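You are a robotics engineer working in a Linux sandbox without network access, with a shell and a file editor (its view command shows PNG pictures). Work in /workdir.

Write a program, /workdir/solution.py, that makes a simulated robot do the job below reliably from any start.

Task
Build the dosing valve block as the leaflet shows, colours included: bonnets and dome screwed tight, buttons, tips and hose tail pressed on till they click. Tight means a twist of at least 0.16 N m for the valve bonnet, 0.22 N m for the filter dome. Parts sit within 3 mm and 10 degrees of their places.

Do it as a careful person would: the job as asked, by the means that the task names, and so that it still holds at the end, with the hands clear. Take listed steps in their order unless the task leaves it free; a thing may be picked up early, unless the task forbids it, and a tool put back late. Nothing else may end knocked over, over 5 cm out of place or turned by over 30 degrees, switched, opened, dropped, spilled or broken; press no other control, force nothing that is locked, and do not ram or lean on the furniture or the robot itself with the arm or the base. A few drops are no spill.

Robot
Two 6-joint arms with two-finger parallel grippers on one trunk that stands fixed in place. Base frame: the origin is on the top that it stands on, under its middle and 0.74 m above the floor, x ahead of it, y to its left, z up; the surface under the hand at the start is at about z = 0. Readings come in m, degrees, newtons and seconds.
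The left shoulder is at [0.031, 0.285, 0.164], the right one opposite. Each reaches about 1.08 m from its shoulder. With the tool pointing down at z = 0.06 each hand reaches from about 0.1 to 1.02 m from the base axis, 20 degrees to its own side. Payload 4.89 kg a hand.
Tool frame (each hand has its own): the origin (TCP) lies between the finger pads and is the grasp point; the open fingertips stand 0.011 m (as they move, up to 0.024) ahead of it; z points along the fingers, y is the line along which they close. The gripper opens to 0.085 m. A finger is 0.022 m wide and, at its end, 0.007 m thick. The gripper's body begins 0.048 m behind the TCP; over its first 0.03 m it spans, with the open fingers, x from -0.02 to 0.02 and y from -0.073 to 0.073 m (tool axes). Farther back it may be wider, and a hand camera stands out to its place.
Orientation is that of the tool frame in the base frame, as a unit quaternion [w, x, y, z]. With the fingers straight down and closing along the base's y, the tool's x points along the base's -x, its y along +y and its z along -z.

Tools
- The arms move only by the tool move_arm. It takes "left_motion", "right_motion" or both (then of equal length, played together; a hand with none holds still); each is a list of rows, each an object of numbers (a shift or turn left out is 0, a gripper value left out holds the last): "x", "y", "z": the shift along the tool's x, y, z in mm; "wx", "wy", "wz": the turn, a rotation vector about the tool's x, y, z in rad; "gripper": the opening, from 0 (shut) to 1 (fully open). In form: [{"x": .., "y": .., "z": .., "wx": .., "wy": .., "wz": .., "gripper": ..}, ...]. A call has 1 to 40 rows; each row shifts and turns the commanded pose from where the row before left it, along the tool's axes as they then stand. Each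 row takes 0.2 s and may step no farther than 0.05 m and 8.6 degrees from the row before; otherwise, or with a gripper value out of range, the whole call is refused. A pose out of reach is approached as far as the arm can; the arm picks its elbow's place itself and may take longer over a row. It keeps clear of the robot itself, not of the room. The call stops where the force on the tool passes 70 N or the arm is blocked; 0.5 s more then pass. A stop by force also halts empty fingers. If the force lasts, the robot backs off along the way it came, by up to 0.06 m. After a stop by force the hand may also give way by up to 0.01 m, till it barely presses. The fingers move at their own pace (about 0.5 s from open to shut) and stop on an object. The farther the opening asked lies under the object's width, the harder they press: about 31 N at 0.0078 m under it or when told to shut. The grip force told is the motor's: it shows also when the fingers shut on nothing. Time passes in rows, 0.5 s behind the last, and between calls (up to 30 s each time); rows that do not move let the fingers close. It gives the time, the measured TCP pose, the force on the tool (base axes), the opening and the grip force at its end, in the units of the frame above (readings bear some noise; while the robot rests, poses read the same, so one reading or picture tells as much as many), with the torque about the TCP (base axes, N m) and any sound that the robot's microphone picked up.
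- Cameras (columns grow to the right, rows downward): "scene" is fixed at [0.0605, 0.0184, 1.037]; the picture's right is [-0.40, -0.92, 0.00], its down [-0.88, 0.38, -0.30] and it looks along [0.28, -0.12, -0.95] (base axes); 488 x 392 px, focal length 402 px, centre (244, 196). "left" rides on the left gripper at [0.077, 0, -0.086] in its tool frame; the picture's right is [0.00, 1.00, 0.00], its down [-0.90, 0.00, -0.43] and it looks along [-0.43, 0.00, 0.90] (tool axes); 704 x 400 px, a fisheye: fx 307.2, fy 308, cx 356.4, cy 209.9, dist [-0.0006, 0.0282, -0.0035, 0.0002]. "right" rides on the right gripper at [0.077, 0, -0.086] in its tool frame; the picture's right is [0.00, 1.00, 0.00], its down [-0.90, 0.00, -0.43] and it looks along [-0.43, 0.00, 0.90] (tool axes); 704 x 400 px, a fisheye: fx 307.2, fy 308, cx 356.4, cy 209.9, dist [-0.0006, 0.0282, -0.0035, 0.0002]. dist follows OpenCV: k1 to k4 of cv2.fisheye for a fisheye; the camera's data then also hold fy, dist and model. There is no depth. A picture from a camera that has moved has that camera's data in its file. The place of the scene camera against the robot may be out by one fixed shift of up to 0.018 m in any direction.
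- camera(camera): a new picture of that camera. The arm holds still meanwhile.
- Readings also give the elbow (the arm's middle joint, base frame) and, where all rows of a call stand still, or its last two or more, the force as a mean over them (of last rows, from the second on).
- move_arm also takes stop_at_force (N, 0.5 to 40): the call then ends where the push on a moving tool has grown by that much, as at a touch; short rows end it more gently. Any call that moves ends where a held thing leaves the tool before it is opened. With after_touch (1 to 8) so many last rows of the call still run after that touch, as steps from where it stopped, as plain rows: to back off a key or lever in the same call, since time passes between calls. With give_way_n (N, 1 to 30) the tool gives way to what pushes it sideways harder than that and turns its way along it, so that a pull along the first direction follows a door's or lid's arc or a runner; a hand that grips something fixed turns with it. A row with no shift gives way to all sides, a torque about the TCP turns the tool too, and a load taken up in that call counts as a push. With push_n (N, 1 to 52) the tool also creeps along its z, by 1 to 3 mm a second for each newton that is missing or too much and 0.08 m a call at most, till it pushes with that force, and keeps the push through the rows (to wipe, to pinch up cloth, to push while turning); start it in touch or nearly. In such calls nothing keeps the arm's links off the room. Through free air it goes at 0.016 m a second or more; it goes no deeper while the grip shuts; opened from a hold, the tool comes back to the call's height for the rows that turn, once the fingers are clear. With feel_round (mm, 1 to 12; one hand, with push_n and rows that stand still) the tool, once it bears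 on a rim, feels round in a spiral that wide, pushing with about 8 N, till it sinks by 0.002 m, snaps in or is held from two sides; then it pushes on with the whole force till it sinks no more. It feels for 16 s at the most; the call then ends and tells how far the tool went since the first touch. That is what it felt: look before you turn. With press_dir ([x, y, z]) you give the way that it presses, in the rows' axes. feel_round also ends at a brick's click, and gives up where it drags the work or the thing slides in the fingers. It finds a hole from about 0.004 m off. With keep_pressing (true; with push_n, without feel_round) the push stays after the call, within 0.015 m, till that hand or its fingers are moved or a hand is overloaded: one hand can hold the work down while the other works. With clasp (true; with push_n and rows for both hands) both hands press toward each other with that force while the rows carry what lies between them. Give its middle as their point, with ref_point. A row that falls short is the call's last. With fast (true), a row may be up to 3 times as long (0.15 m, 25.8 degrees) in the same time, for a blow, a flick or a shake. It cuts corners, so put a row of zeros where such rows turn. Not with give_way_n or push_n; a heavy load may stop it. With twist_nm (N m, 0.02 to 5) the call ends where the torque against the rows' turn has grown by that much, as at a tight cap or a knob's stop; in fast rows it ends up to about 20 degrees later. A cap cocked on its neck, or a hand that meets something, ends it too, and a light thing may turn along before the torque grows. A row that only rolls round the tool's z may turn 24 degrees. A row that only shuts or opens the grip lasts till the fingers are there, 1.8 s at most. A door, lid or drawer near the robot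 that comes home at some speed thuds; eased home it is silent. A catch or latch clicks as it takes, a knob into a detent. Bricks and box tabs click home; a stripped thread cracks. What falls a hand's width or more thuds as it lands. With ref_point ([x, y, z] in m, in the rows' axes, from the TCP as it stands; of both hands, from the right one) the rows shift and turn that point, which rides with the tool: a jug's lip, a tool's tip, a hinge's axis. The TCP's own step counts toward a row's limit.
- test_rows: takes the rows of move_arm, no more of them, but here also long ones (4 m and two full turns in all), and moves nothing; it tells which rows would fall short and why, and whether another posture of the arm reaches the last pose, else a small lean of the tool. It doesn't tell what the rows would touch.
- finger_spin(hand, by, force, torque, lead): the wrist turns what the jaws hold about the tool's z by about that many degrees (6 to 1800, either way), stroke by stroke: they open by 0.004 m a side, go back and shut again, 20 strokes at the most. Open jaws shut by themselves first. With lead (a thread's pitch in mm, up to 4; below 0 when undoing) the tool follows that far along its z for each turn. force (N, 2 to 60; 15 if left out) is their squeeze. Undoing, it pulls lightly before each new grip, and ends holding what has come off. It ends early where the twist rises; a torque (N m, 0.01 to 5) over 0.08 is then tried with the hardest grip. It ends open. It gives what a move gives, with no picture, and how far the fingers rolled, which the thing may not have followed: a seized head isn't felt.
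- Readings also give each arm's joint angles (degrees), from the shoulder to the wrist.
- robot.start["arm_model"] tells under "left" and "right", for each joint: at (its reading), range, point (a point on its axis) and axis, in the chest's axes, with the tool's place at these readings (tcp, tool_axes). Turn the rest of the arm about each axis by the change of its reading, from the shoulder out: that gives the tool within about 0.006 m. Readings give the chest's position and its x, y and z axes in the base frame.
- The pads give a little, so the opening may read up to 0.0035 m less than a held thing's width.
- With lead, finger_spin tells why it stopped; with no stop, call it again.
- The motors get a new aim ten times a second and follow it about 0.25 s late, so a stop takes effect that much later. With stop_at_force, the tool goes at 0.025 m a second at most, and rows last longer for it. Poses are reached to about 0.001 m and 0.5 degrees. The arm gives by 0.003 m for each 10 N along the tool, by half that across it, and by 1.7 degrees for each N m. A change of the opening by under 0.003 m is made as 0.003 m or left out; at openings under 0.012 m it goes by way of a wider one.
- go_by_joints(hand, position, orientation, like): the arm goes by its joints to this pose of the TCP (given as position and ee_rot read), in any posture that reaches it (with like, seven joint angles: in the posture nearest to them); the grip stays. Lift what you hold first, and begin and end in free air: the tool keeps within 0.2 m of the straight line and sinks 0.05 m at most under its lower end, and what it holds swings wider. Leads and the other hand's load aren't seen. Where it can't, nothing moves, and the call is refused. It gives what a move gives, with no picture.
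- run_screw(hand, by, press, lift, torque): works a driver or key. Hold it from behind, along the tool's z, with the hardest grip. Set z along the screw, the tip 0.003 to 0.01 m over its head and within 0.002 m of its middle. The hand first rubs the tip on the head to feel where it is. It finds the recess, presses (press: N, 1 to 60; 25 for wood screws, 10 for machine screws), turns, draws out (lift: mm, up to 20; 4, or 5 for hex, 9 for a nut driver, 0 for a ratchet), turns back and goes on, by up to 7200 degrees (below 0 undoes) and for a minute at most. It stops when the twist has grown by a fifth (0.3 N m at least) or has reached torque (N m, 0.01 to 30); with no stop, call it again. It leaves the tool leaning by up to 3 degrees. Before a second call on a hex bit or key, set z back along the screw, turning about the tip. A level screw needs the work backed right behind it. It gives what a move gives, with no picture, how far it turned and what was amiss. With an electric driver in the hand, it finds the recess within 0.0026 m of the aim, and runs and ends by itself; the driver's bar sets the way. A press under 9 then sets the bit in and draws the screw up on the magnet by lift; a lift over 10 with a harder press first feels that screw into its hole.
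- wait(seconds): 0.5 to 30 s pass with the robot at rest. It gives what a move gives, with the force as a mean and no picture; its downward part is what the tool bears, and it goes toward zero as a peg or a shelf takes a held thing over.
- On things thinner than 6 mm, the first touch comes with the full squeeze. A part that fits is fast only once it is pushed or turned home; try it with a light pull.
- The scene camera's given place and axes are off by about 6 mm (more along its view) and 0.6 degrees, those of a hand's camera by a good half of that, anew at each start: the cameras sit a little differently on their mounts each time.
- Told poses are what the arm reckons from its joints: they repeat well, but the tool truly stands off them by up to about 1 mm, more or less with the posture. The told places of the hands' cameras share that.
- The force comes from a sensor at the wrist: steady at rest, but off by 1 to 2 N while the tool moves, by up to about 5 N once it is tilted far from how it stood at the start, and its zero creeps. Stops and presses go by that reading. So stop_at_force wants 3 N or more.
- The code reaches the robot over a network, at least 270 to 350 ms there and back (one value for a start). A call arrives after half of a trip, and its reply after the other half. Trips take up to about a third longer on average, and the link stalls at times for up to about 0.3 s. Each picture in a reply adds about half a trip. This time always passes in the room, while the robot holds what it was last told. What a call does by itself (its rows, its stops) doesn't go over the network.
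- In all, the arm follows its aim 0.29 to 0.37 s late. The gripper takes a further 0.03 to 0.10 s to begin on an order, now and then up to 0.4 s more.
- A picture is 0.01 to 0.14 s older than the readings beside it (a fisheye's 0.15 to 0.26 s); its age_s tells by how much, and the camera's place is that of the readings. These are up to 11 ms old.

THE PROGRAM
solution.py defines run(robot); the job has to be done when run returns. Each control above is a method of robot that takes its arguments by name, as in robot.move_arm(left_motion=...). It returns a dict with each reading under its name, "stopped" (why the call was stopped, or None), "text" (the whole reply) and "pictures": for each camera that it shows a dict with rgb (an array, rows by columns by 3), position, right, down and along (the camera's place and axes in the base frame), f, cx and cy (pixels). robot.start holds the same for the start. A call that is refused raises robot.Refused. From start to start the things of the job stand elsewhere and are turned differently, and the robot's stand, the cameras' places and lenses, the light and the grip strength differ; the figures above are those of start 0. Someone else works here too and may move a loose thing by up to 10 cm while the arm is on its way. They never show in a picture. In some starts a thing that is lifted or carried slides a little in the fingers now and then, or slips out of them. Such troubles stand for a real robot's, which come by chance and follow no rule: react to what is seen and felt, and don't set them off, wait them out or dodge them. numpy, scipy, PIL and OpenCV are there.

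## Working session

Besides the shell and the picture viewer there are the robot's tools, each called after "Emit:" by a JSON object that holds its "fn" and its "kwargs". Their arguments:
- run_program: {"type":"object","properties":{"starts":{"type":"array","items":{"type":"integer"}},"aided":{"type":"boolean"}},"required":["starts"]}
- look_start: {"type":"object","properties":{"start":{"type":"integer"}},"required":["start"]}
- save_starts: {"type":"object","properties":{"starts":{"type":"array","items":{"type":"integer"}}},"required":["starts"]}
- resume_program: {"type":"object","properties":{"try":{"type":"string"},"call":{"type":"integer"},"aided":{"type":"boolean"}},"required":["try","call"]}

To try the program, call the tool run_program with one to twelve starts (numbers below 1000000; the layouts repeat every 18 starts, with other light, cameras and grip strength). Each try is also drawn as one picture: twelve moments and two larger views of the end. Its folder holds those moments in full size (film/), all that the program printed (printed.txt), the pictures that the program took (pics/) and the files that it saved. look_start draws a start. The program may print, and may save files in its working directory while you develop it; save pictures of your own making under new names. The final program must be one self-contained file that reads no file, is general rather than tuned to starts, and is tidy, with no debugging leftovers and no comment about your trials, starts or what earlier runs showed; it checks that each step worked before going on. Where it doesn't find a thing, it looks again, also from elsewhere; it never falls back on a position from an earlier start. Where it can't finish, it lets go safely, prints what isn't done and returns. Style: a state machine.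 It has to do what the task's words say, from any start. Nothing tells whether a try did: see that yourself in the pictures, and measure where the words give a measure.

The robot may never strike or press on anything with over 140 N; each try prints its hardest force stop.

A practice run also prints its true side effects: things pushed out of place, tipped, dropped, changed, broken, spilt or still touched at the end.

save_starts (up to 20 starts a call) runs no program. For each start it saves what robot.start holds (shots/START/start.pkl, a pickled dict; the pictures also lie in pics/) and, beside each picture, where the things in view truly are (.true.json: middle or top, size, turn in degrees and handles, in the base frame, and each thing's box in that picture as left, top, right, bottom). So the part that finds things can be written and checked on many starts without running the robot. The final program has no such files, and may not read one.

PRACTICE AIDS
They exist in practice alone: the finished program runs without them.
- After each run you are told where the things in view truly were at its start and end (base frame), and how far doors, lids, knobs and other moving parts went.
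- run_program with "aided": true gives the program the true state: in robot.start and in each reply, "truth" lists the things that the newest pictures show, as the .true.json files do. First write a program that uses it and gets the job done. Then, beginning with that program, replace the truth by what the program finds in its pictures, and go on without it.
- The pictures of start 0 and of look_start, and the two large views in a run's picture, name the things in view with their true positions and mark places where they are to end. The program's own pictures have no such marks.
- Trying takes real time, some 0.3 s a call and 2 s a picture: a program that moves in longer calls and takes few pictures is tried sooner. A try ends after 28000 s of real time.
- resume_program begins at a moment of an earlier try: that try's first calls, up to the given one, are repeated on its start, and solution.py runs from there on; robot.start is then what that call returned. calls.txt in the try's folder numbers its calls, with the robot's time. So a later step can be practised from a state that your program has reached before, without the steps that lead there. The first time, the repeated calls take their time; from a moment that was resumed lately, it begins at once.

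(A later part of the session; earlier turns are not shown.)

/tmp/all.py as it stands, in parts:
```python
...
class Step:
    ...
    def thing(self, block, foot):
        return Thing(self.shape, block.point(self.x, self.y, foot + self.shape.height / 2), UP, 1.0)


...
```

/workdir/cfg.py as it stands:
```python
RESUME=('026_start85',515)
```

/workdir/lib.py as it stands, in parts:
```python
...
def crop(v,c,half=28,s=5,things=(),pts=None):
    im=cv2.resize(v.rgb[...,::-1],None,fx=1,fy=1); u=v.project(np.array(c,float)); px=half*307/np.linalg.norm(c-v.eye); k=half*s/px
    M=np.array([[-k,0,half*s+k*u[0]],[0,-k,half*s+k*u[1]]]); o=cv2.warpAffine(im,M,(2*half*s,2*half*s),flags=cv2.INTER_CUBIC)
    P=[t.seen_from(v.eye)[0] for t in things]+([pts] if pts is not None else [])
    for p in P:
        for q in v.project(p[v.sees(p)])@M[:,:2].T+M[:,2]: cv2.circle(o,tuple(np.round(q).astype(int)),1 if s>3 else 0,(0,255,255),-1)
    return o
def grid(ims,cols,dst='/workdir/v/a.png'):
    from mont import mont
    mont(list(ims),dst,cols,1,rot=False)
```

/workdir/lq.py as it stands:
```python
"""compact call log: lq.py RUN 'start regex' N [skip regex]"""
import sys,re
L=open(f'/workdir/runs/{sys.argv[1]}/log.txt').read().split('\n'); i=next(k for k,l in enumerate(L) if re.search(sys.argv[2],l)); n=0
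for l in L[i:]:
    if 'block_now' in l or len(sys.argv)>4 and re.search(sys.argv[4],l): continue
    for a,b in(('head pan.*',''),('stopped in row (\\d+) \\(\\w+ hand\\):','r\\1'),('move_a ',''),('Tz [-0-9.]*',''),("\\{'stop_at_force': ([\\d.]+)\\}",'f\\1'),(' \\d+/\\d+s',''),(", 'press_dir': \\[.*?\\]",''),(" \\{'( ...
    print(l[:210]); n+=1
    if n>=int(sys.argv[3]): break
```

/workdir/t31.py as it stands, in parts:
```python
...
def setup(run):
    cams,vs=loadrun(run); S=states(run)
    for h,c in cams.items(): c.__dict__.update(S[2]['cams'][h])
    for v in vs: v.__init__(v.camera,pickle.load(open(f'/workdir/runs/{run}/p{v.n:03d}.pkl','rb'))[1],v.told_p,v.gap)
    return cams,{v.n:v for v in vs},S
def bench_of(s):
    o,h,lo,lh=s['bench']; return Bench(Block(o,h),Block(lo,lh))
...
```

Emit:
{"fn": "resume_program", "kwargs": {"try": "026_start85", "call": 515, "aided": true}}

```text
start 85: the program ran to its end; ended at 1328 s after 57 calls; force stops 0; side effects: none; picture: runs/028_start85/film.png
truly, at the start (base frame, m): valve seat middle [0.255, 0.115, 0.016], turned -90.0 degrees; blue valve stem middle [0.442, -0.076, 0.045], turned 150.0 degrees; valve spring middle [0.436, 0.197, 0.019], turned 61.0 degrees; white nozzle middle [0.31, 0.092, 0.027], turned 144.0 degrees; valve seat middle [0.278, -0.336, 0.016], turned -155.0 degrees; red valve stem middle [0.415, -0.305, 0.045], turned -90.0 degrees; valve spring middle [0.415, -0.375, 0.019], turned -90.0 degrees; black nozzle middle [0.335, -0.305, 0.027], turned -90.0 degrees; inlet filter middle [0.268, -0.083, 0.03], turned 158.0 degrees; bowl gasket middle [0.205, -0.165, 0.019], turned -90.0 degrees; valve bonnet middle [0.34, 0.178, 0.029], turned 35.0 degrees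; blue valve button middle [0.225, 0.205, 0.017], turned -90.0 degrees; yellow metering tip middle [0.205, 0.045, 0.026], turned -90.0 degrees; valve bonnet middle [0.315, -0.395, 0.035], turned -90.0 degrees; red valve button middle [0.225, -0.395, 0.017], turned -90.0 degrees; purple metering tip middle [0.128, -0.317, 0.007], turned -166.0 degrees
truly, at the end (base frame, m): white nozzle middle [0.323, -0.095, 0.044], turned 141.0 degrees; black nozzle middle [0.323, -0.185, 0.044], turned -92.0 degrees; inlet filter middle [0.375, -0.005, 0.074], turned 158.0 degrees; bowl gasket middle [0.375, -0.005, 0.045], turned -165.0 degrees; valve bonnet middle [0.375, -0.185, 0.071], turned -68.0 degrees; blue valve button middle [0.374, -0.095, 0.114], turned -91.0 degrees; yellow metering tip middle [0.323, -0.095, 0.066], turned -98.0 degrees; valve bonnet middle [0.375, -0.095, 0.071], turned -82.0 degrees; red valve button middle [0.375, -0.185, 0.114], turned -90.0 degrees; purple metering tip middle [0.323, -0.185, 0.066], turned 160.0 degrees; filter dome middle [0.375, -0.005, 0.076], turned -99.0 degrees; hose tail middle [0.323, -0.005, 0.054], turned -90.0 degrees; orange team shirt middle [0.354, -0.657, 0.05], its own corners (two of the hem, then the upper outer ends) [[0.436, -0.678, 0.002], [0.402, -0.662, 0.001], [0.452, -0.565, 0.011], [0.42, -0.613, 0.001]], the middle of its top edge [0.337, -0.672, 0.1], 12% lying open; table football ball middle [0.335, 0.355, 0.022], turned 90.0 degrees
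done 18 t1328 cpu10
```

```bash
cd /workdir && : > cfg.py; python lq.py 026_start67 '== insert seat \(middle' 62 'pic |g 8[45]\.|g 0\.0/.. $' | cut -c1-170
```

```text
== insert seat (middle) 
#91 l [375.7 -94.5 94.4] F [0.5 -0.9 0.5] g 20.8/13 f4.5 
#92 l [375.5 -94. 90.1] F [-0.4 -0.6 0.4] g 20.8/13 f4.5 r4 TOUCH 
#93 l [374.8 -93.8 87.2] F [-2.4 -2.2 -2.3] g 20.4/13 f8 r5 TOUCH 
#94 l [374.8 -94. 87.3] F [-1.2 -0.6 0.5] g 20.8/13 f6 r5 TOUCH 
#95 l [376. -93.7 87.3] F [-0.3 -0.8 0. ] g 30.0/0 
#96 l [375.9 -93.4 136.9] F [0. -0.7 0.1] g 30.0/0 
== check seat (middle)
#98 l [375.1 -94.2 137.6] F [0.3 -0.5 -0.1] g 30.0/0 
 in_place seat (middle) [-0. 0.3 2.6] lean 1.4 s0.76 snug 0.31 
== check seat (middle)
 in_place seat (middle) [-0.2 0.2 2.9] lean 4.9 s0.82 snug 0.37 
== press seat (middle)
#113 l [366.4 -99. 114.4] F [0.4 -0.8 -0.2] g 0.0/29 
#114 l [375.1 -94.6 115.2] F [-0.3 -0.5 0.8] g 0.0/28 
#115 l [375.9 -94.9 96.2] F [-1.3 -0.6 1.7] g 0.0/25 f4.5 r11 TOUCH 
#116 l [375.9 -94.8 95.5] F [-0.3 -0.5 11.6] g 0.0/25 {'push_n': 12} 
#117 l [375.5 -94.5 119.7] F [-0.3 -0.8 0.2] g 0.0/28 
== check seat (middle)
#119 l [375.2 -94.4 124.9] F [-0.5 -0.9 0. ] g 0.0/29 
 in_place seat (middle) [-0.2 0.4 2.6] lean 5.1 s0.81 snug 0.37 
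== press seat (middle)
#131 l [366.3 -100.2 115.1] F [0.1 -0.5 -0.5] g 0.0/28 
#132 l [374.9 -94.7 115.4] F [0.1 -1. 0.6] g 0.0/28 
#133 l [375. -94.6 96.1] F [-0.1 0.1 1.6] g 0.0/25 f4.5 r11 TOUCH 
#134 l [375.1 -94.8 95.2] F [0.4 0.2 11.9] g 0.0/25 {'push_n': 12} 
#135 l [374.5 -93.5 120.4] F [-0.6 -0.5 0. ] g 0.0/28 
== check seat (middle)
#137 l [375.9 -95.4 125.2] F [0.3 -0.2 0.6] g 0.0/28 
 in_place seat (middle) [-0.2 0.3 2.7] lean 6.0 s0.88 snug 0.41 
== press seat (middle)
#149 l [366. -99.1 114.3] F [0.5 -0.6 -0.1] g 0.0/28 
#150 l [375.6 -94.9 115.6] F [0.2 -0.8 0.8] g 0.0/28 
#151 l [375.4 -94.8 96.2] F [0.7 -0.9 1.4] g 0.0/28 f4.5 r11 TOUCH 
#152 l [375.1 -94.9 95.4] F [-0.3 -2.9 11.5] g 0.0/25 {'push_n': 12} 
#153 l [374.2 -94.1 120.4] F [0.3 -0.8 0.2] g 0.0/28 
== check seat (middle)
#155 l [375.4 -94.6 125. ] F [-0.1 -1. 0.3] g 0.0/28 
 in_place seat (middle) [-0.1 0.3 2.6] lean 5.2 s0.82 snug 0.37 
== plan seat (middle)
 right [375. -95. 87.3] h-15 t0.0 open 34 > [377.4 -95.5 87.1] h0 t5.2 
== approach seat (middle)
#169 r [479.8 -500.1 360.8] F [-0.3 0.1 -0.1] g 34.4/0 
#170 r [374.6 -94.7 131.9] F [0.3 -0.4 0. ] g 34.4/0 
 follow green seat [373.8 -95.2 62.5] l5.2 h168 s1.17 d[-1.6 -0.1 -0. ] snug 0.49 
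== pick seat (middle)
#173 r [373.5 -95.1 87.5] F [-0.3 -0.2 0.1] g 34.4/0 f4.5 
#174 r [373.5 -95. 87.8] F [-0.5 0. 0.8] g 20.4/13 
#175 r [373.3 -95.5 132.3] F [-0.4 -0.6 -0.4] g 20.4/12 
== carry seat (middle)
#177 r [377.7 -95.3 112.4] F [-0.5 0.1 0.4] g 20.4/12 
== aim seat (middle)
 in_hand seat d[-0.5 -0.1 -0.1] turn[-0. 0. -0.] s0.57 snug 0.36 
== insert seat (middle)
#179 r [377.5 -95.4 94.8] F [-0.7 -0.1 0.3] g 20.4/12 f4.5 
#180 r [377.4 -94.9 89.7] F [-0.4 0.5 1. ] g 20.4/12 f4.5 r5 TOUCH 
#181 r [376.9 -95.2 88.5] F [-1.1 0.7 0.6] g 20.0/13 f8 r5 TOUCH 
#182 r [377.1 -95.1 88.5] F [-1.2 0. 1. ] g 20.0/12 f6 r4 TOUCH 
#183 r [377. -94.9 88.6] F [-0.7 -0.4 0.2] g 29.6/0 
#184 r [376.7 -95.1 138.3] F [-0.3 0. -0.9] g 29.6/0 
== check seat (middle)
#186 r [376.8 -95. 138.3] F [-0.9 -0.6 -1.1] g 29.6/0 
```

```bash
cd /workdir && for x in "70 gasket 22" "70 purple 52" "81 purple 32"; do set -- $x; echo "---- $x"; python lq.py 026_start$1 "== plan $2" $3 'pic |g 8[45]\.' | cut -c1-150; done
```

```text
---- 70 gasket 22
== plan gasket (left) 
 right [270.6 -161. 41.9] h-75 t0.0 open 21 > [424.9 11.6 87.1] h0 t0.0 
== approach gasket (left) 
#58 r [415.8 -92.8 210.3] F [-0.8 0.1 -0.4] g 21.3/0 
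#59 r [270.1 -160.6 87.6] F [-0.7 0. -0.4] g 21.3/0 
 follow orange gasket [254.7 -165.1 18.7] l0.0 h-123 s1.35 d[0.2 0.3 -0. ] snug 0.63 
== pick gasket (left) 
#62 r [270.7 -159.8 41.5] F [-0.6 -0.2 -0.3] g 21.3/0 f4.5 
#63 r [270.7 -159.8 42. ] F [-1.2 0.2 -0.6] g 8.4/25 
#64 r [270.1 -160.5 85.9] F [-0.9 -0.7 -1.1] g 6.1/0 r5 the held thing left the tool 
== carry gasket (left) 
== lost gasket (left) 
#65 r [269.8 -160.4 105.9] F [-1. -0.3 -0.2] g 6.1/0 
== search gasket (left)
#67 r [269.5 -160.4 152.7] F [-0.6 -0.5 -0.5] g 6.1/0 
 survey 
 orange gasket [254.3 -164.5 17.4] l0.0 h-25 s1.37 
== choose gasket (left)
== plan gasket (left)
 right [237.6 -164.5 40.6] h90 t0.0 open 21 > [424.9 11.6 87.1] h0 t0.0 
== approach gasket (left)
#79 r [254.1 -159. 152.7] F [-1.3 0.4 -0.2] g 21.7/0 
---- 70 purple 52
== plan purple tip (right) 
 right [331.7 -266.5 29.9] h151 t65.0 open 25 > [358.6 -185.7 88.8] h0 t-25.3 
== approach purple tip (right) 
#556 TEST right hand would fall short: row 6, 7 (row 6: the arm would meet the robot's body; short by 0.002 m and 5.0 degrees; another posture of the 
== plan purple tip (right)
 right [349.7 -276.7 36.8] h-29 t0.0 open 25 > [407.4 -359.8 36.2] h-60 t0.3 STAGED 
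== approach purple tip (right)
#559 r [325. -262.3 81.4] F [-0.9 -0.5 0.8] g 25.3/0 
#560 r [349.3 -276.3 82.1] F [-1.7 -0.2 -0.7] g 25.3/0 
 follow purple tip [345.6 -274.4 16.2] l90.3 h150 s1.40 d[-0. -0. 0.] snug 0.55 
== pick purple tip (right)
#563 r [350. -276.7 37. ] F [-1.9 -1.4 -0.1] g 25.3/0 f4.5 
#564 r [350. -276.7 37.1] F [-1.5 -0.3 0.7] g 14.1/34 
#565 r [349.5 -277. 81.5] F [-2.3 0. -0.5] g 14.1/34 
== carry purple tip (right)
#567 r [406.6 -360. 113. ] F [-2.2 -0.4 -0.4] g 0.0/25 r11 the held thing left the tool heard: thud
== lost purple tip (right)
#568 r [406.7 -359.9 132.9] F [-1.6 -0.4 -0.5] g 0.0/25 
== search purple tip (right)
#570 r [406.7 -360. 152.8] F [-1.9 -0.5 -0.3] g 0.0/25 
 survey 
 purple tip [444.9 -417.5 15.7] l88.8 h125 s1.15 
== choose purple tip (right)
== inspect purple tip (right)
 examine purple tip [444.7 -417.3 16. ] l89.6 h124 s1.40 snug 0.60 n3 
== plan purple tip (right)
 right [436.2 -404.8 31.3] h124 t60.0 open 25 > [357.2 -185.7 88.1] h0 t-29.6 
== approach purple tip (right)
#591 r [446. -419.7 76.1] F [-1.1 -1. -1.1] g 25.3/0 
#592 r [435.4 -404.5 76.6] F [-0.6 1.7 2.5] g 25.3/0 
 follow purple tip [444.8 -417.4 16.1] l89.6 h124 s1.20 d[0.1 -0.2 0. ] snug 0.53 
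== pick purple tip (right)
#595 r [436.1 -405.1 32. ] F [-0.9 1.8 2.6] g 25.3/0 f4.5 
#596 r [436. -405.1 32.2] F [-1.5 1.4 2.9] g 14.1/34 
#597 r [436.1 -404.8 76.2] F [-0.9 3.1 1.8] g 14.1/34 
== carry purple tip (right)
#599 r [357.8 -185.3 112.1] F [-1.2 -1.1 1.3] g 13.7/34 
== aim purple tip (right)
 in_hand tip d[-1.3 0. 4.2] turn[-0. -0.1 0. ] s0.81 snug 0.52 
== insert purple tip (right)
#601 r [352.8 -185.5 98.6] F [-0.4 -0.7 1.9] g 13.7/34 f4.5 
#602 r [353.4 -185.5 92.7] F [-0.6 -0.5 1.6] g 13.7/34 f4.5 r5 TOUCH 
#603 r [353.3 -185.5 92.6] F [-0.7 -0.2 1.8] g 13.7/33 f8 r4 TOUCH 
#604 r [355.1 -185.3 87.1] F [-1.7 -0.5 3.2] g 13.7/34 {'push_n': 9, 'feel_round': 3} r8 it sank and bears again, or is held from two sides the right 
#605 r [354.7 -185.5 82.7] F [-1. -1. 2.4] g 13.7/34 f15 r8 TOUCH heard: snap
#606 r [354.8 -185.4 82.6] F [-1.1 -1. 1.2] g 21.7/0 
#607 r [354.9 -185.2 132.6] F [-0.3 -0.5 1.2] g 21.7/0 
== check purple tip (right)
#609 r [354.9 -185.2 132.6] F [-0.8 -0.4 0.9] g 21.7/0 
 in_place purple tip (right) [-0. 0. -1.3] lean 0.2 s1.30 snug 0.50 
== tick_off purple tip (right)
== choose end 
---- 81 purple 32
== plan purple tip (right) 
 right [166.1 -204.4 27.8] h43 t5.0 open 25 > [230.4 -148.8 36.5] h-30 t4.8 STAGED 
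== approach purple tip (right) 
#524 r [167.3 -198.9 72.3] F [-0.2 -0.1 1.4] g 26.0/0 
#525 r [165.7 -204.3 73.2] F [0.3 -0.1 0.4] g 26.0/0 
 follow purple tip [161.8 -208.6 7.3] l89.8 h-137 s1.28 d[0.5 0.2 0. ] snug 0.64 
== pick purple tip (right) 
#528 r [166.6 -203.7 28. ] F [-0.1 0.3 1.1] g 26.0/0 f4.5 
#529 r [166.5 -203.8 28. ] F [-0.1 0.3 1. ] g 13.9/42 
#530 r [165.9 -203.8 72.5] F [0.4 -0.6 0.2] g 13.9/42 
== carry purple tip (right) 
#532 r [230.7 -148.9 58.5] F [0.2 -0.1 0.7] g 13.9/42 
== aim purple tip (right) 
 in_hand tip d[0.4 0.1 0.1] turn[-0. -0.1 0.1] s1.14 snug 0.53 
== set_down purple tip (right) 
#534 r [230.6 -149. 41.8] F [0.2 0. 0. ] g 13.9/42 f4.5 
#535 r [230.7 -148.6 37. ] F [0.1 0. 1.1] g 13.9/41 f3.5 r6 TOUCH 
#536 r [230.7 -148.6 36.9] F [0. 0. 0.8] g 21.6/0 
#537 r [230.6 -148.6 86.9] F [0.3 0. -0.1] g 21.6/0 
== inspect purple tip (right) 
#539 r [230.6 -148.6 86.9] F [0. 0.3 -0.2] g 21.6/0 
 examine purple tip [224. -145.7 16.1] l89.9 h150 s1.46 snug 0.59 n3 
== plan purple tip (right) 
 right [214. -140. 36.5] h150 t30.0 open 25 > [353.2 -179.9 84.9] h-15 t-59.9 
== approach purple tip (right) 
#551 r [234.2 -151.1 81. ] F [1.6 0.4 -0.3] g 25.7/0 
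#552 r [214.3 -140. 81.7] F [-1.2 -2.3 -0.8] g 25.7/0 
 follow purple tip [224. -145.5 16.1] l89.9 h150 s1.13 d[0. 0.3 -0. ] snug 0.58 
== pick purple tip (right) 
#555 r [213.8 -139.5 37.3] F [-2. -1.9 -0.2] g 25.7/0 f4.5 
#556 r [213.8 -139.5 37.4] F [-2.1 -1.9 -0.9] g 13.6/42 
#557 r [214. -140.1 81.4] F [-1.4 -2. -1.2] g 13.6/42 
```

```bash
cd /workdir && python lq.py 026_start67 '^#186 ' 50 'pic |g 8[45]\.|g 0\.0/.. $' | cut -c1-170; grep -A8 "== insert seat" runs/026_*/log.txt | grep "stop_at_force': 6" | awk '{print $1,$7,$8,$9,$10,$11,$12,$13}' | cut -c1-80 | head -40
```

```text
#186 r [376.8 -95. 138.3] F [-0.9 -0.6 -1.1] g 29.6/0 
 in_place seat (middle) [-0.1 0.3 3.6] lean 3.0 s0.64 snug 0.26 
== plan seat (middle)
 right [375.5 -95.2 88.3] h-60 t0.0 open 34 > [376.6 -95.7 87.2] h0 t2.2 
== approach seat (middle)
#198 r [366.7 -100.8 133.3] F [0.5 0.2 -0.1] g 34.4/0 
#199 r [374.9 -95.1 133.4] F [-0.2 0. 0. ] g 34.4/0 
 follow green seat [373. -95.4 63.5] l3.0 h163 s1.00 d[-2.7 -0.2 -0. ] snug 0.34 
== pick seat (middle)
#202 r [373.7 -95. 88.1] F [-0.2 -0.3 0.1] g 34.4/0 f4.5 
#203 r [373.7 -94.9 88.5] F [-0.1 -0.6 0.1] g 21.2/17 
#204 r [372.4 -95.4 132.9] F [0. 0.1 -0.8] g 21.2/17 
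== carry seat (middle)
#206 r [376.4 -95.7 112.4] F [-0.4 -0.3 -0.1] g 21.2/16 
== aim seat (middle)
 in_hand seat d[0.3 0. 0. ] turn[-0. -0. -0.] s0.40 snug 0.30 
== insert seat (middle)
#208 r [376.8 -95.5 94.6] F [-0.2 -0.2 0. ] g 21.2/17 f4.5 
#209 r [376.2 -95.2 89.8] F [-2.1 0.5 -0.4] g 21.2/16 f4.5 r5 TOUCH 
#210 r [376.1 -95. 89.5] F [-1.5 0.1 0.5] g 21.2/16 f8 r5 TOUCH 
#211 r [374.7 -97.6 85.6] F [-0.1 0. 0.1] g 20.8/15 {'push_n': 9, 'feel_round': 3} r8 it sank and bears again, or is held from two sides the right tool went since the fir
#212 r [374.8 -96.6 85. ] F [-0.4 1. 0.2] g 20.4/14 f6 r6 TOUCH 
#213 r [374.5 -97.6 85.2] F [-0.3 -0.3 0.1] g 30.0/0 
#214 r [374.2 -97.8 135.5] F [-0.4 0. -0.3] g 30.0/0 
== check seat (middle)
#216 r [375.4 -96. 134.6] F [-0.5 -0.6 -0.4] g 30.0/0 
 in_place seat (middle) [0.2 0.2 -0. ] lean 0.8 s1.17 snug 0.55 
== tick_off seat (middle)
== choose seat (right) 
== plan seat (right) 
 right [282.4 -337.7 40.3] h-15 t12.0 open 34 > [380.1 -185.4 86.8] h0 t12.0 
== approach seat (right) 
#228 r [366.5 -100.7 116.1] F [0.4 -0.1 0. ] g 34.0/0 
#229 r [282.5 -337.8 85.3] F [-1. 0.1 0.2] g 34.0/0 
 follow green seat [278.2 -336.4 15.9] l0.0 h-43 s1.29 d[-0. 0.2 0. ] snug 0.80 
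== pick seat (right) 
#232 r [282.6 -337.7 39.8] F [-0.5 0.4 0. ] g 34.0/0 f4.5 
#233 r [282.6 -337.7 40.1] F [-0.6 -0.1 1. ] g 20.4/13 
#234 r [282.5 -337.8 85. ] F [-1. -0.4 -0.5] g 20.4/12 
== carry seat (right) 
#236 r [381. -185.3 112.4] F [-1.1 0.1 -0.3] g 20.4/13 
== aim seat (right) 
 in_hand seat d[0.1 -0. 0.1] turn[-0. 0.1 -0. ] s0.96 snug 0.56 
== insert seat (right) 
#238 r [380.7 -185.3 94.2] F [-1. 0.5 -0.3] g 20.4/12 f4.5 
#239 r [381. -185.2 84.4] F [-0.8 0. 0.6] g 20.4/13 f4.5 r7 TOUCH 
#240 r [381. -185.2 84.5] F [-0.8 0.2 0.5] g 20.0/19 f6 r4 TOUCH 
#241 r [381. -185.2 84.5] F [-0.9 0. -0.1] g 30.4/0 
#242 r [380.1 -185.5 134. ] F [-0.9 0.2 -0.8] g 30.4/0 
== check seat (right)
runs/026_start59/log.txt-#99 84.5] F [0. 0.2 0.3] Tz 0.00
runs/026_start59/log.txt-#123 -185.8 84.9] F [-0.3 0.4 0.7] Tz
runs/026_start60/log.txt-#95 85.4] F [0.1 0.2 1.5] Tz 0.00
runs/026_start60/log.txt-#180 -184.8 84. ] F [-0.1 -0.4 0.3]
runs/026_start67/log.txt-#94 87.3] F [-1.2 -0.6 0.5] Tz 0.01
runs/026_start67/log.txt-#182 88.5] F [-1.2 0. 1. ] Tz
runs/026_start67/log.txt-#212 85. ] F [-0.4 1. 0.2] Tz
runs/026_start67/log.txt-#240 -185.2 84.5] F [-0.8 0.2 0.5] Tz
runs/026_start68/log.txt-#98 84.7] F [-1. 0.3 0.6] Tz 0.05
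runs/026_start68/log.txt-#120 -185.4 84.7] F [-0.7 0.4 1. ]
runs/026_start70/log.txt-#114 85. ] F [0.2 0.2 0.5] Tz
runs/026_start70/log.txt-#138 -184.8 84.9] F [-0.8 0.3 0.3] Tz
runs/026_start71/log.txt-#96 85.3] F [0.4 0.4 1.2] Tz 0.03
runs/026_start71/log.txt-#120 84.9] F [0.4 0.2 0.9] Tz 0.02
runs/026_start72/log.txt-#99 85. ] F [0.2 0.5 0.2] Tz
runs/026_start72/log.txt-#123 -184.6 85.3] F [-0.6 -0.4 0.5] Tz
runs/026_start73/log.txt-#93 84. ] F [-0.2 0.5 1.4] Tz
runs/026_start73/log.txt-#115 -134.9 84.5] F [-0.3 0.1 0.4] Tz
runs/026_start74/log.txt-#96 84. ] F [-0.2 -0.1 -0.5] Tz
runs/026_start74/log.txt-#120 -185.4 85.6] F [0.2 0.4 0.1] Tz
runs/026_start75/log.txt-#95 89.1] F [-0.4 -0.1 1.5] Tz 0.00
runs/026_start75/log.txt-#119 -184.3 85.9] F [0.4 0.7 1.3] Tz
runs/026_start81/log.txt-#93 84.3] F [0.1 0.2 1.1] Tz 0.02
runs/026_start81/log.txt-#115 -185.2 84.1] F [ 0.5 -0.6 1.6]
runs/026_start85/log.txt-#98 84.8] F [1.5 0.8 0.2] Tz 0.03
runs/026_start85/log.txt-#122 -184.8 84.7] F [ 0.1 -0.8 0.7]
```

```bash
cd /workdir && export OMP_NUM_THREADS=1 OPENBLAS_NUM_THREADS=1 && grep -n "pic .* 1 check" runs/026_start67/log.txt | head -22 | tr '\n' ' '; python - <<'E'
from t31 import *
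cams,V,S=setup('026_start67'); b=bench_of([s for s in S if s['progress']==1][3])
ns=[n for n,v in V.items() if v.tag=='1 check']; c=STEPS[1].thing(b.block,10)
for n in ns:
    t=[x for x in (V[n].truth or []) if 'seat' in x.get('name','')]
    print(n,[(np.round(1000*np.array(x.get('centre',x.get('top'))),1)) for x in t])
print(t[:1])
grid([crop(V[n],c.centre,28,5,th) for th in ([],) for n in ns[:4]+ns[-4:]],4)
E
```

```text
139:#101 pic 28 1 check 143:#104 pic 29 1 check 145:#107 pic 30 1 check 147:#110 pic 31 1 check 160:#122 pic 32 1 check 162:#125 pic 33 1 check 164:#128 pic 34 1 check 177:#140 pic 35 1 check 179:#143 pic 36 1 check 181:#146 pic 37 1 check 194:#158 pic 38 1 check 196:#161 pic 39 1 check 198:#164 pic 40 1 check 230:#189 pic 43 1 check 232:#192 pic 44 1 check 234:#195 pic 45 1 check 266:#219 pic 48 1 check 268:#222 pic 49 1 check 270:#225 pic 50 1 check 28 [array([374., -95.,  63.]), array([ 278., -336.,   16.])]
29 [array([374., -95.,  63.]), array([ 278., -336.,   16.])]
30 [array([374., -95.,  63.]), array([ 278., -336.,   16.])]
31 [array([374., -95.,  63.]), array([ 278., -336.,   16.])]
32 [array([374., -95.,  63.]), array([ 278., -336.,   16.])]
33 [array([374., -95.,  63.]), array([ 278., -336.,   16.])]
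34 [array([374., -95.,  63.]), array([ 278., -336.,   16.])]
35 [array([374., -95.,  63.]), array([ 278., -336.,   16.])]
36 [array([374., -95.,  63.]), array([ 278., -336.,   16.])]
37 [array([374., -95.,  63.]), array([ 278., -336.,   16.])]
38 [array([374., -95.,  63.]), array([ 278., -336.,   16.])]
39 [array([374., -95.,  63.]), array([ 278., -336.,   16.])]
40 [array([374., -95.,  63.]), array([ 278., -336.,   16.])]
43 [array([375., -95.,  64.]), array([ 278., -336.,   16.])]
44 [array([375., -95.,  64.]), array([ 278., -336.,   16.])]
45 [array([375., -95.,  64.]), array([ 278., -336.,   16.])]
48 [array([376., -95.,  60.]), array([ 278., -336.,   16.])]
49 [array([376., -95.,  60.]), array([ 278., -336.,   16.])]
50 [array([376., -95.,  60.]), array([ 278., -336.,   16.])]
[{'name': 'valve seat', 'centre': [0.376, -0.095, 0.06], 'size': [0.022, 0.022, 0.014], 'yaw': -16.0, 'tilt': 0, 'foot_top_z': [0.053, 0.067]}]
```

View /workdir/v/a.png

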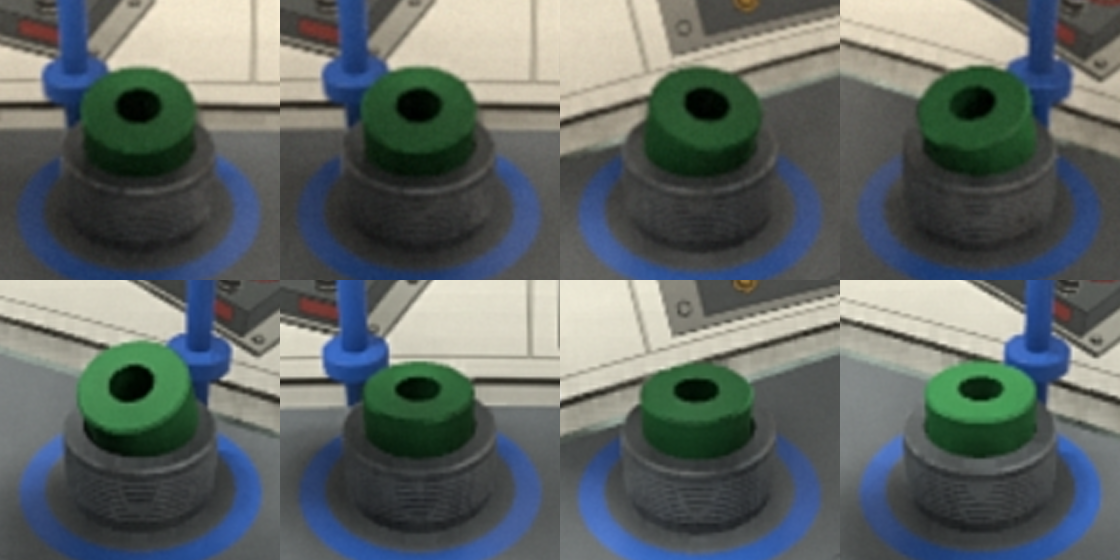

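```bash
cd /workdir; ls; wc -l src/*.py; cat cfg.py; awk 'length>120' src/*.py
```

```text
__pycache__
cfg.py
dev.py
devsol.py
e1.py
e2.py
e3.py
e4.py
e5.py
e6.py
e7.py
ed.py
exp.py
fit0.py
geo.py
good_014.py
lg.py
lib.py
lq.py
mont.py
o1.txt
o2.txt
o52.txt
o53.pk
o58_025_start54.pk
o60.pk
o61.txt
o64a.pk
o64b.pk
pf.py
pics
pm.py
r5.py
runs
shots
sm.py
snap.py
solution.py
src
start0
t1.py
t10.py
t11.py
t12.py
t13.py
t14.py
t15.py
t16.py
t17.py
t18.py
t19.py
t2.py
t20.py
t21.py
t22.py
t23.py
t24.py
t25.py
t26.py
t3.py
t30.py
t31.py
t32.py
t33.py
t34.py
t35.py
t36.py
t37.py
t38.py
t39.py
t4.py
t40.py
t41.py
t42.py
t43.py
t44.py
t45.py
t46.py
t47.py
t48.py
t49.py
t5.py
t50.py
t51.py
t52.py
t53.py
t54.py
t55.py
t56.py
t57.py
t58.py
t59.py
t6.py
t60.py
t61.py
t62.py
t63.py
t64.py
t65.py
t66.py
t7.py
t70.py
t71.py
t72.py
t73.py
t74.py
t75.py
t8.py
t9.py
up.py
v
vis0.py
   132 src/a_geometry.py
   242 src/b_robot.py
   146 src/c_camera.py
   140 src/d_shapes.py
    49 src/e_parts.py
   267 src/f_block.py
   237 src/g_finding.py
    73 src/h_steps.py
   311 src/i_planning.py
   527 src/j_job.py
  2124 total
```

```bash
cd /workdir; cat src/h_steps.py src/b_robot.py
```

```text
# ---------------------------------------------------------------- the leaflet's steps

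@dataclass(frozen=True)
class Step:
    """Where a part goes on the block. The heights are those of its foot over the block's top."""
    shape: Shape
    x: float
    y: float
    rim: float          # where it meets what it goes into or over
    caught: float       # from where on it can be let go
    home: float         # where it ends
    push: float = 0.0       # N, with which it is pushed there
    clicks: bool = False
    torque: float = 0.0     # N m, for a part that is screwed on

    def __str__(self):
        colour = f"{self.shape.paint} " if self.shape.name in ("stem", "button", "nozzle", "tip") else ""
        column = {LEFT: "left", MIDDLE: "middle", RIGHT: "right"}[self.y]
        return f"{colour}{self.shape.name} ({column})"

    @property
    def place(self):
        return self.x, self.y

    def thing(self, block, foot):
        return Thing(self.shape, block.point(self.x, self.y, foot + self.shape.height / 2), UP, 1.0)


VALVES = {MIDDLE: ("blue", "white", "yellow"), RIGHT: ("red", "black", "purple")}
STEPS = [
    Step(GASKET, 0, LEFT, 18, 18.5, 0),
    *(Step(SEAT, 0, y, 16, 12.5, 10, push=6) for y in VALVES),
    Step(FILTER, 0, LEFT, 18, 13, 10, push=6),
    *(Step(STEMS[paints[0]], 0, y, 24, 8, 0, push=5) for y, paints in VALVES.items()),
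    *(Step(SPRING, 0, y, 72, 45, 30) for y in VALVES),
    Step(DOME, 0, LEFT, 52, 13, 5.5, torque=0.3),
    *(Step(BONNET, 0, y, 72, 10, 2, torque=0.22) for y in VALVES),
    *(Step(BUTTONS[paints[0]], 0, y, 72, 68.5, 63.5, push=14, clicks=True) for y, paints in VALVES.items()),
    *(Step(NOZZLES[paints[1]], FRONT, y, 0, -8, -17, push=8) for y, paints in VALVES.items()),
    Step(TAIL, FRONT, LEFT, 0, -7, -12, push=16, clicks=True),
    *(Step(TIPS[paints[2]], FRONT, y, 18, 15, 8.5, push=15, clicks=True) for y, paints in VALVES.items())]


@dataclass(frozen=True)
class Hold:
    """How the jaws take a shape. The heights are counted along its axis."""
    width: float        # what they close on
    low: float          # the stretch that has this width
    high: float
    height: float       # the point that they aim at
    depth: float        # how far the fingertips reach past it
    squeeze: float = 0.0    # the opening asked
    beside: float = 0.0     # how far off the axis they close

    def bears_out(self, gap):
        """Whether the shut jaws read as they do on the part."""
        return max(self.squeeze + 1.2, self.width - 4) < gap < self.width + 2


HOLDS = {"gasket": Hold(9.4, 0, 5, 2.5, 0.9, squeeze=6, beside=16.7),
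         "seat": Hold(21.8, 1.5, 14, 11, 3, squeeze=16.5),
         "filter": Hold(20, 0, 42, 31, 6),
         "stem": Hold(7.8, 29, 70, 54, 7),
         "spring": Hold(14.2, 0, 20, 13, 5),
         "dome": Hold(38.6, 11, 56, 38, 7),
         "bonnet": Hold(39.4, 0, 50, 38, 7),
         "button": Hold(25.8, 0, 11, 8, 4),
         "nozzle": Hold(21.8, 17, 35, 27, 5),
         "hose tail": Hold(11.6, 24, 45, 35, 7),
         "tip": Hold(13.4, 10, 22, 16.3, 3.5)}
TOPPLING = ("stem", "hose tail", "tip")     # can't be stood on the mat


# ---------------------------------------------------------------- the robot

FULL_GAP = 85.0
SHOULDER = np.array([60.0, -420.0, 164.0])      # the right one; the left is its mirror image
UPPER_ARM, FOREARM, SIDESTEP, WRIST, HAND = 425.0, 392.0, 133.5, 100.0, 242.0
OUTER, ROOT = slice(None, -10), slice(-10, None)    # of an arm's balls; those of its root are in its hand's way
ROW_STEP, ROW_TURN = 45.0, 7.8
HOVER = 45.0            # how high the hand waits over where it is to work
THREAD_LEAD, THREAD_TURN = 1.5, 1060.0     # a cap's lead, and its turn from the thread's start to its end
GIVE = 0.07             # how far the hand slips outward for each newton that it pushes down with


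def fingertip(gap):
    """How far the fingertips stand ahead of the TCP at this opening."""
    return float(np.sqrt(57.0 ** 2 - (gap / 2 - 5.8) ** 2) - 32.9)


def arm_balls(side, pose):
    """Balls (x, y, z, radius) that cover an arm from wrist to base; None if it can't get to this tool pose."""
    mirror = np.array([1.0, -side, 1.0])
    x, _, z = pose.R.T * mirror
    cuff = pose.p * mirror - HAND * z
    offset = cuff - SHOULDER
    span = np.hypot(offset[0], offset[1])
    if span < SIDESTEP + 35:
        return None
    pan = heading_of(offset) - np.degrees(np.arcsin(SIDESTEP / span))
    out, across = level(pan), level(pan + 90)
    link = unit(np.cross(z, across))
    knuckle = cuff - WRIST * link
    ahead, rise = (knuckle - SHOULDER) @ out, knuckle[2] - SHOULDER[2]
    bend = np.arccos(np.clip((ahead ** 2 + rise ** 2 - UPPER_ARM ** 2 - FOREARM ** 2)
                             / (2 * UPPER_ARM * FOREARM), -1, 1))
    lift = np.arctan2(rise, ahead) + np.arctan2(FOREARM * np.sin(bend), UPPER_ARM + FOREARM * np.cos(bend))
    flex = 90 + np.degrees(bend - lift + np.arctan2(link[2], link @ out))
    roll = pan + side * pose.heading
    roll += wrap(np.degrees(np.arctan2(-x @ np.cross(z, link), -x @ link)) - roll)
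    if not (18 < np.degrees(bend) < 158.5 and -55 < flex < 262 and abs(roll) < 168
            and abs(z @ across) < 0.94 and -56 < pan < 75):
        return None
    elbow = SHOULDER + UPPER_ARM * (np.cos(lift) * out + np.sin(lift) * UP)
    joint = knuckle - 127 * across
    limbs = [(cuff + 15 * link, knuckle - 15 * link, 50, 4), (knuckle, joint - 15 * across, 50, 4),
             (joint, elbow, 50, 8), (elbow + 138 * across, SHOULDER + 138 * across, 62, 10),
             (SHOULDER + 150 * across, SHOULDER, 62, 4), (SHOULDER - 99 * UP, SHOULDER, 90, 1)]
    return np.vstack([np.column_stack([np.linspace(a, b, n) * mirror, np.full(n, r)])
                      for a, b, r, n in limbs])


def lattice(xs, ys, zs, radius):
    grid = np.stack(np.meshgrid(xs, ys, zs, [radius]), axis=-1)
    return grid.reshape(-1, 4).astype(float)


HAND_BODY = np.vstack([
    lattice([-12, 0, 12], [-18, 0, 18], [-57], 9),
    lattice([-10, 10], [-56, -36, -12, 12, 36, 56], [-68, -86], 13),
    lattice([0], [0], [-112, -135], 42),
    lattice([0], [0], [-160, -185, -210, -242], 45),
    lattice([-46], [-18, 0, 18], [-102, -120], 14),
    lattice([52, 70], [0], [-102], 14),
    lattice([77, 90], [-7, 7], [-92, -106], 12)])


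@lru_cache(maxsize=200)
def finger_balls(gap):
    """Balls that cover both fingers, in the tool frame."""
    g, t = gap / 2, fingertip(gap)
    one = np.vstack([
        lattice([-11, 11], [g, g + 7], [t], 0),
        lattice([-9, -4.5, 0, 4.5, 9], [g + 2, g + 5.5], [t - 2], 2),
        lattice([-8, -3, 3, 8], [g + 3, g + 11], t - np.array([7, 12, 18, 24, 30]), 3.2),
        lattice([-8, 0, 8], [g + 8, g + 21], [t - 38, t - 47], 7),
        lattice([-8, 8], [0.6 * g + 36], [t - 62], 10)])
    return np.vstack([one, one * [1, -1, 1, 1]])


def carried(balls, pose):
    """Tool-frame balls in the base frame."""
    return np.column_stack([balls[:, :3] @ pose.R.T + pose.p, balls[:, 3]])


def gap_between(balls, others):
    return float((np.linalg.norm(balls[:, None, :3] - others[:, :3], axis=-1) - balls[:, 3:] - others[:, 3]).min())


def eased(start, end, step=ROW_STEP):
    """Poses from start to end, close enough for one row each and slowing toward the end."""
    rows = max(np.linalg.norm(end.p - start.p) / step, start.turn_to(end) / ROW_TURN)
    if rows < 1e-4:
        return []
    n = int(np.ceil(rows))
    return [start.toward(end, k / n) for k in [*range(1, n), n - 0.4, n - 0.1, n]]


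class Arm:
    """Moves one arm, and keeps track of the pose that its motors aim at."""

    def __init__(self, robot, name):
        self.robot, self.name = robot, name
        self.side = 1 if name == "left" else -1
        self.rest = Pose(np.array([480.0, 500 * self.side, 360]), 25 * self.side)
        self.clicks = 0
        self.barred = []        # poses that the robot says it can't reach
        self.read(robot.start)
        self.camera = Camera(robot.start["pictures"][name], self.told_p, self.R)
        self.adopt()

    def read(self, reply):
        def value(key):
            return np.array(reply[f"{self.name}_{key}"], float)
        self.told_p, self.R = 1000 * value("position"), from_quaternion(value("ee_rot"))
        self.gap, self.pan = 1000 * float(value("finger_gap")), float(value("joint angles")[0])
        self.stopped, self.text = reply.get("stopped") or "", reply.get("text", "")
        self.clicks += any(sound in self.text.partition("heard")[2] for sound in ("snap", "click"))

    @property
    def p(self):
        return self.told_p + self.camera.offset

    @property
    def parked(self):
        return bool(np.linalg.norm(self.pose.p - self.rest.p) < 20)

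    def adopt(self):
        """Takes the measured pose as the aim, after the robot has steered by itself."""
        self.aim_p, self.aim_R = self.p, self.R
        heading = wrap(heading_of(self.R[:, 1]) - 90 + self.side * self.pan) - self.side * self.pan
        lean = -self.R[:, 2]
        self.pose = Pose(self.p, heading, float(np.degrees(np.arctan2(lean @ level(heading), lean[2]))))

    def row(self, shift):
        return dict(zip("xyz", map(float, self.R.T @ shift)))

    def rows_to(self, poses):
        rows, p, R = [], self.aim_p, self.aim_R
        for pose in poses:
            values = [*R.T @ (pose.p - p), *np.radians(rotation_vector(R.T @ pose.R))]
            rows.append(dict(zip(("x", "y", "z", "wx", "wy", "wz"), map(float, values))))
            p, R = pose.p, pose.R
        return rows

    def reaches(self, *stops):
        """Asks the robot whether it can go through the given poses, and bars those that it can't."""
        poses = [a.toward(b, share) for a, b in zip((self.pose, *stops), stops)
                 for share in np.linspace(0, 1, 2 + int(a.turn_to(b) / 45))[1:]][:40]
        try:
            text = self.robot.test_rows(**{f"{self.name}_motion": self.rows_to(poses)})["text"]
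        except self.robot.Refused:
            return True
        short = re.findall(r"\d+", text.partition("fall short:")[2].partition("(")[0])
        self.barred += [poses[int(row) - 1] for row in short]
        return not short

    def bars(self, pose):
        return any(np.linalg.norm(bar.p - pose.p) + 2 * bar.turn_to(pose) < 18 for bar in self.barred)

    def play(self, rows, **options):
        self.read(self.robot.move_arm(**{f"{self.name}_motion": rows}, **options))

    def move(self, *stops, step=ROW_STEP, **options):
        """Goes through the given poses; tells whether it got to the last one."""
        poses = [pose for a, b in zip((self.pose, *stops), stops) for pose in eased(a, b, step)]
        poses = poses or [self.pose]
        if angle_between(self.aim_R[:, 1], self.pose.R[:, 1]) > 0.7:
            poses.insert(0, self.pose)
        for first in range(0, len(poses), 40):
            rows = self.rows_to(poses[first:first + 40])
            self.pose = poses[first:first + 40][-1]
            self.aim_p, self.aim_R = self.pose.p, self.pose.R
            self.play(rows, **options)
            miss, twist = self.p - self.aim_p, rotation_vector(self.aim_R.T @ self.R)
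            if self.stopped or np.linalg.norm(miss) > 8 or np.linalg.norm(twist) > 4:
                self.adopt()
                return False
        self.aim_p = self.aim_p + miss * (0.9 if np.linalg.norm(miss) > 1.2 else 0.5)
        self.aim_R = self.aim_R @ rotation(twist * (0.9 if np.linalg.norm(twist) > 0.7 else 0.4))
        return True

    def feel(self, *stops, force=4.5, step=4.5):
        """Goes through the given poses until the push has grown by this force; tells whether it never did."""
        return self.move(*stops, step=step, stop_at_force=force)

    def hit(self, pose):
        """Comes down on a pose again and again, until it stands closer to it than the arm usually gets."""
        for _ in range(8):
            if np.linalg.norm((self.p - pose.p)[:2]) < 0.35:
                break
            self.move(pose.shifted(2.5 * UP), pose)

    def raised(self, pose, height):
        """The pose at another height, drawn back along the fingers if the arm's own root is in the way."""
        def passes(between):
            limbs, fingers = arm_balls(self.side, between), np.vstack([finger_balls(0), finger_balls(FULL_GAP)])
            return limbs is not None and gap_between(carried(fingers, between), limbs[ROOT]) > 20

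        overs = [pose.at_height(height).shifted(back * np.sign(pose.tilt) * level(pose.heading))
                 for back in (0, 25, 50, 75)]
        return next((over for over in overs if passes(over) and passes(pose.toward(over, 0.6))), overs[0])

    def over(self, pose, by=HOVER):
        return self.raised(pose, pose.p[2] + by)

    def rise(self, by=HOVER):
        return self.move(self.over(self.pose, by), step=15)

    def bear_down(self, force, rows, **options):
        if abs(self.pose.tilt) > 5:
            options["press_dir"] = [float(c) for c in self.R.T @ -UP]
        self.play(rows, push_n=force, **options)
        self.adopt()

    def push(self, force, wiggle=0.0):
        """Pushes straight down in spite of the arm's give, and circles meanwhile if a radius is given."""
        give = GIVE * force * level(-self.side * self.pan)
        radii = [0, 0, 0, 0.5, *[1] * 12, 0.5, 0, 0] if wiggle else [0] * 8
        path = [wiggle * radius * level(45 * k) - give * min(1, (k + 1) / 3) for k, radius in enumerate(radii)]
        self.bear_down(force, [self.row(shift) for shift in np.diff([0 * UP, *path], axis=0)])

    def drag(self, shift):
        """Moves slowly sideways while pressing lightly."""
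        rows = min(int(np.linalg.norm(shift) / 0.4) + 1, 34)
        self.bear_down(4, [{}] * 2 + [self.row(shift / rows)] * rows + [{}] * 3)

    def feel_round(self):
        self.bear_down(9, [{}] * 8, feel_round=3)

    def spin(self, by, torque):
        """Turns what the jaws hold along its thread; tells how far the fingers rolled."""
        lead = THREAD_LEAD if by > 0 else -THREAD_LEAD
        self.read(self.robot.finger_spin(hand=self.name, by=by, force=25, torque=torque, lead=lead))
        self.adopt()
        return sum(map(float, re.findall(r"fingers rolled: (-?[\d.]+)", self.text)[:1]))

    def grip(self, gap):
        self.play([{"gripper": float(np.clip(gap / FULL_GAP, 0, 1))}, {}])

    def look(self):
        picture = self.robot.camera(camera=self.name)["pictures"][self.name]
        return View(self.camera, picture, self.told_p, self.gap)
```

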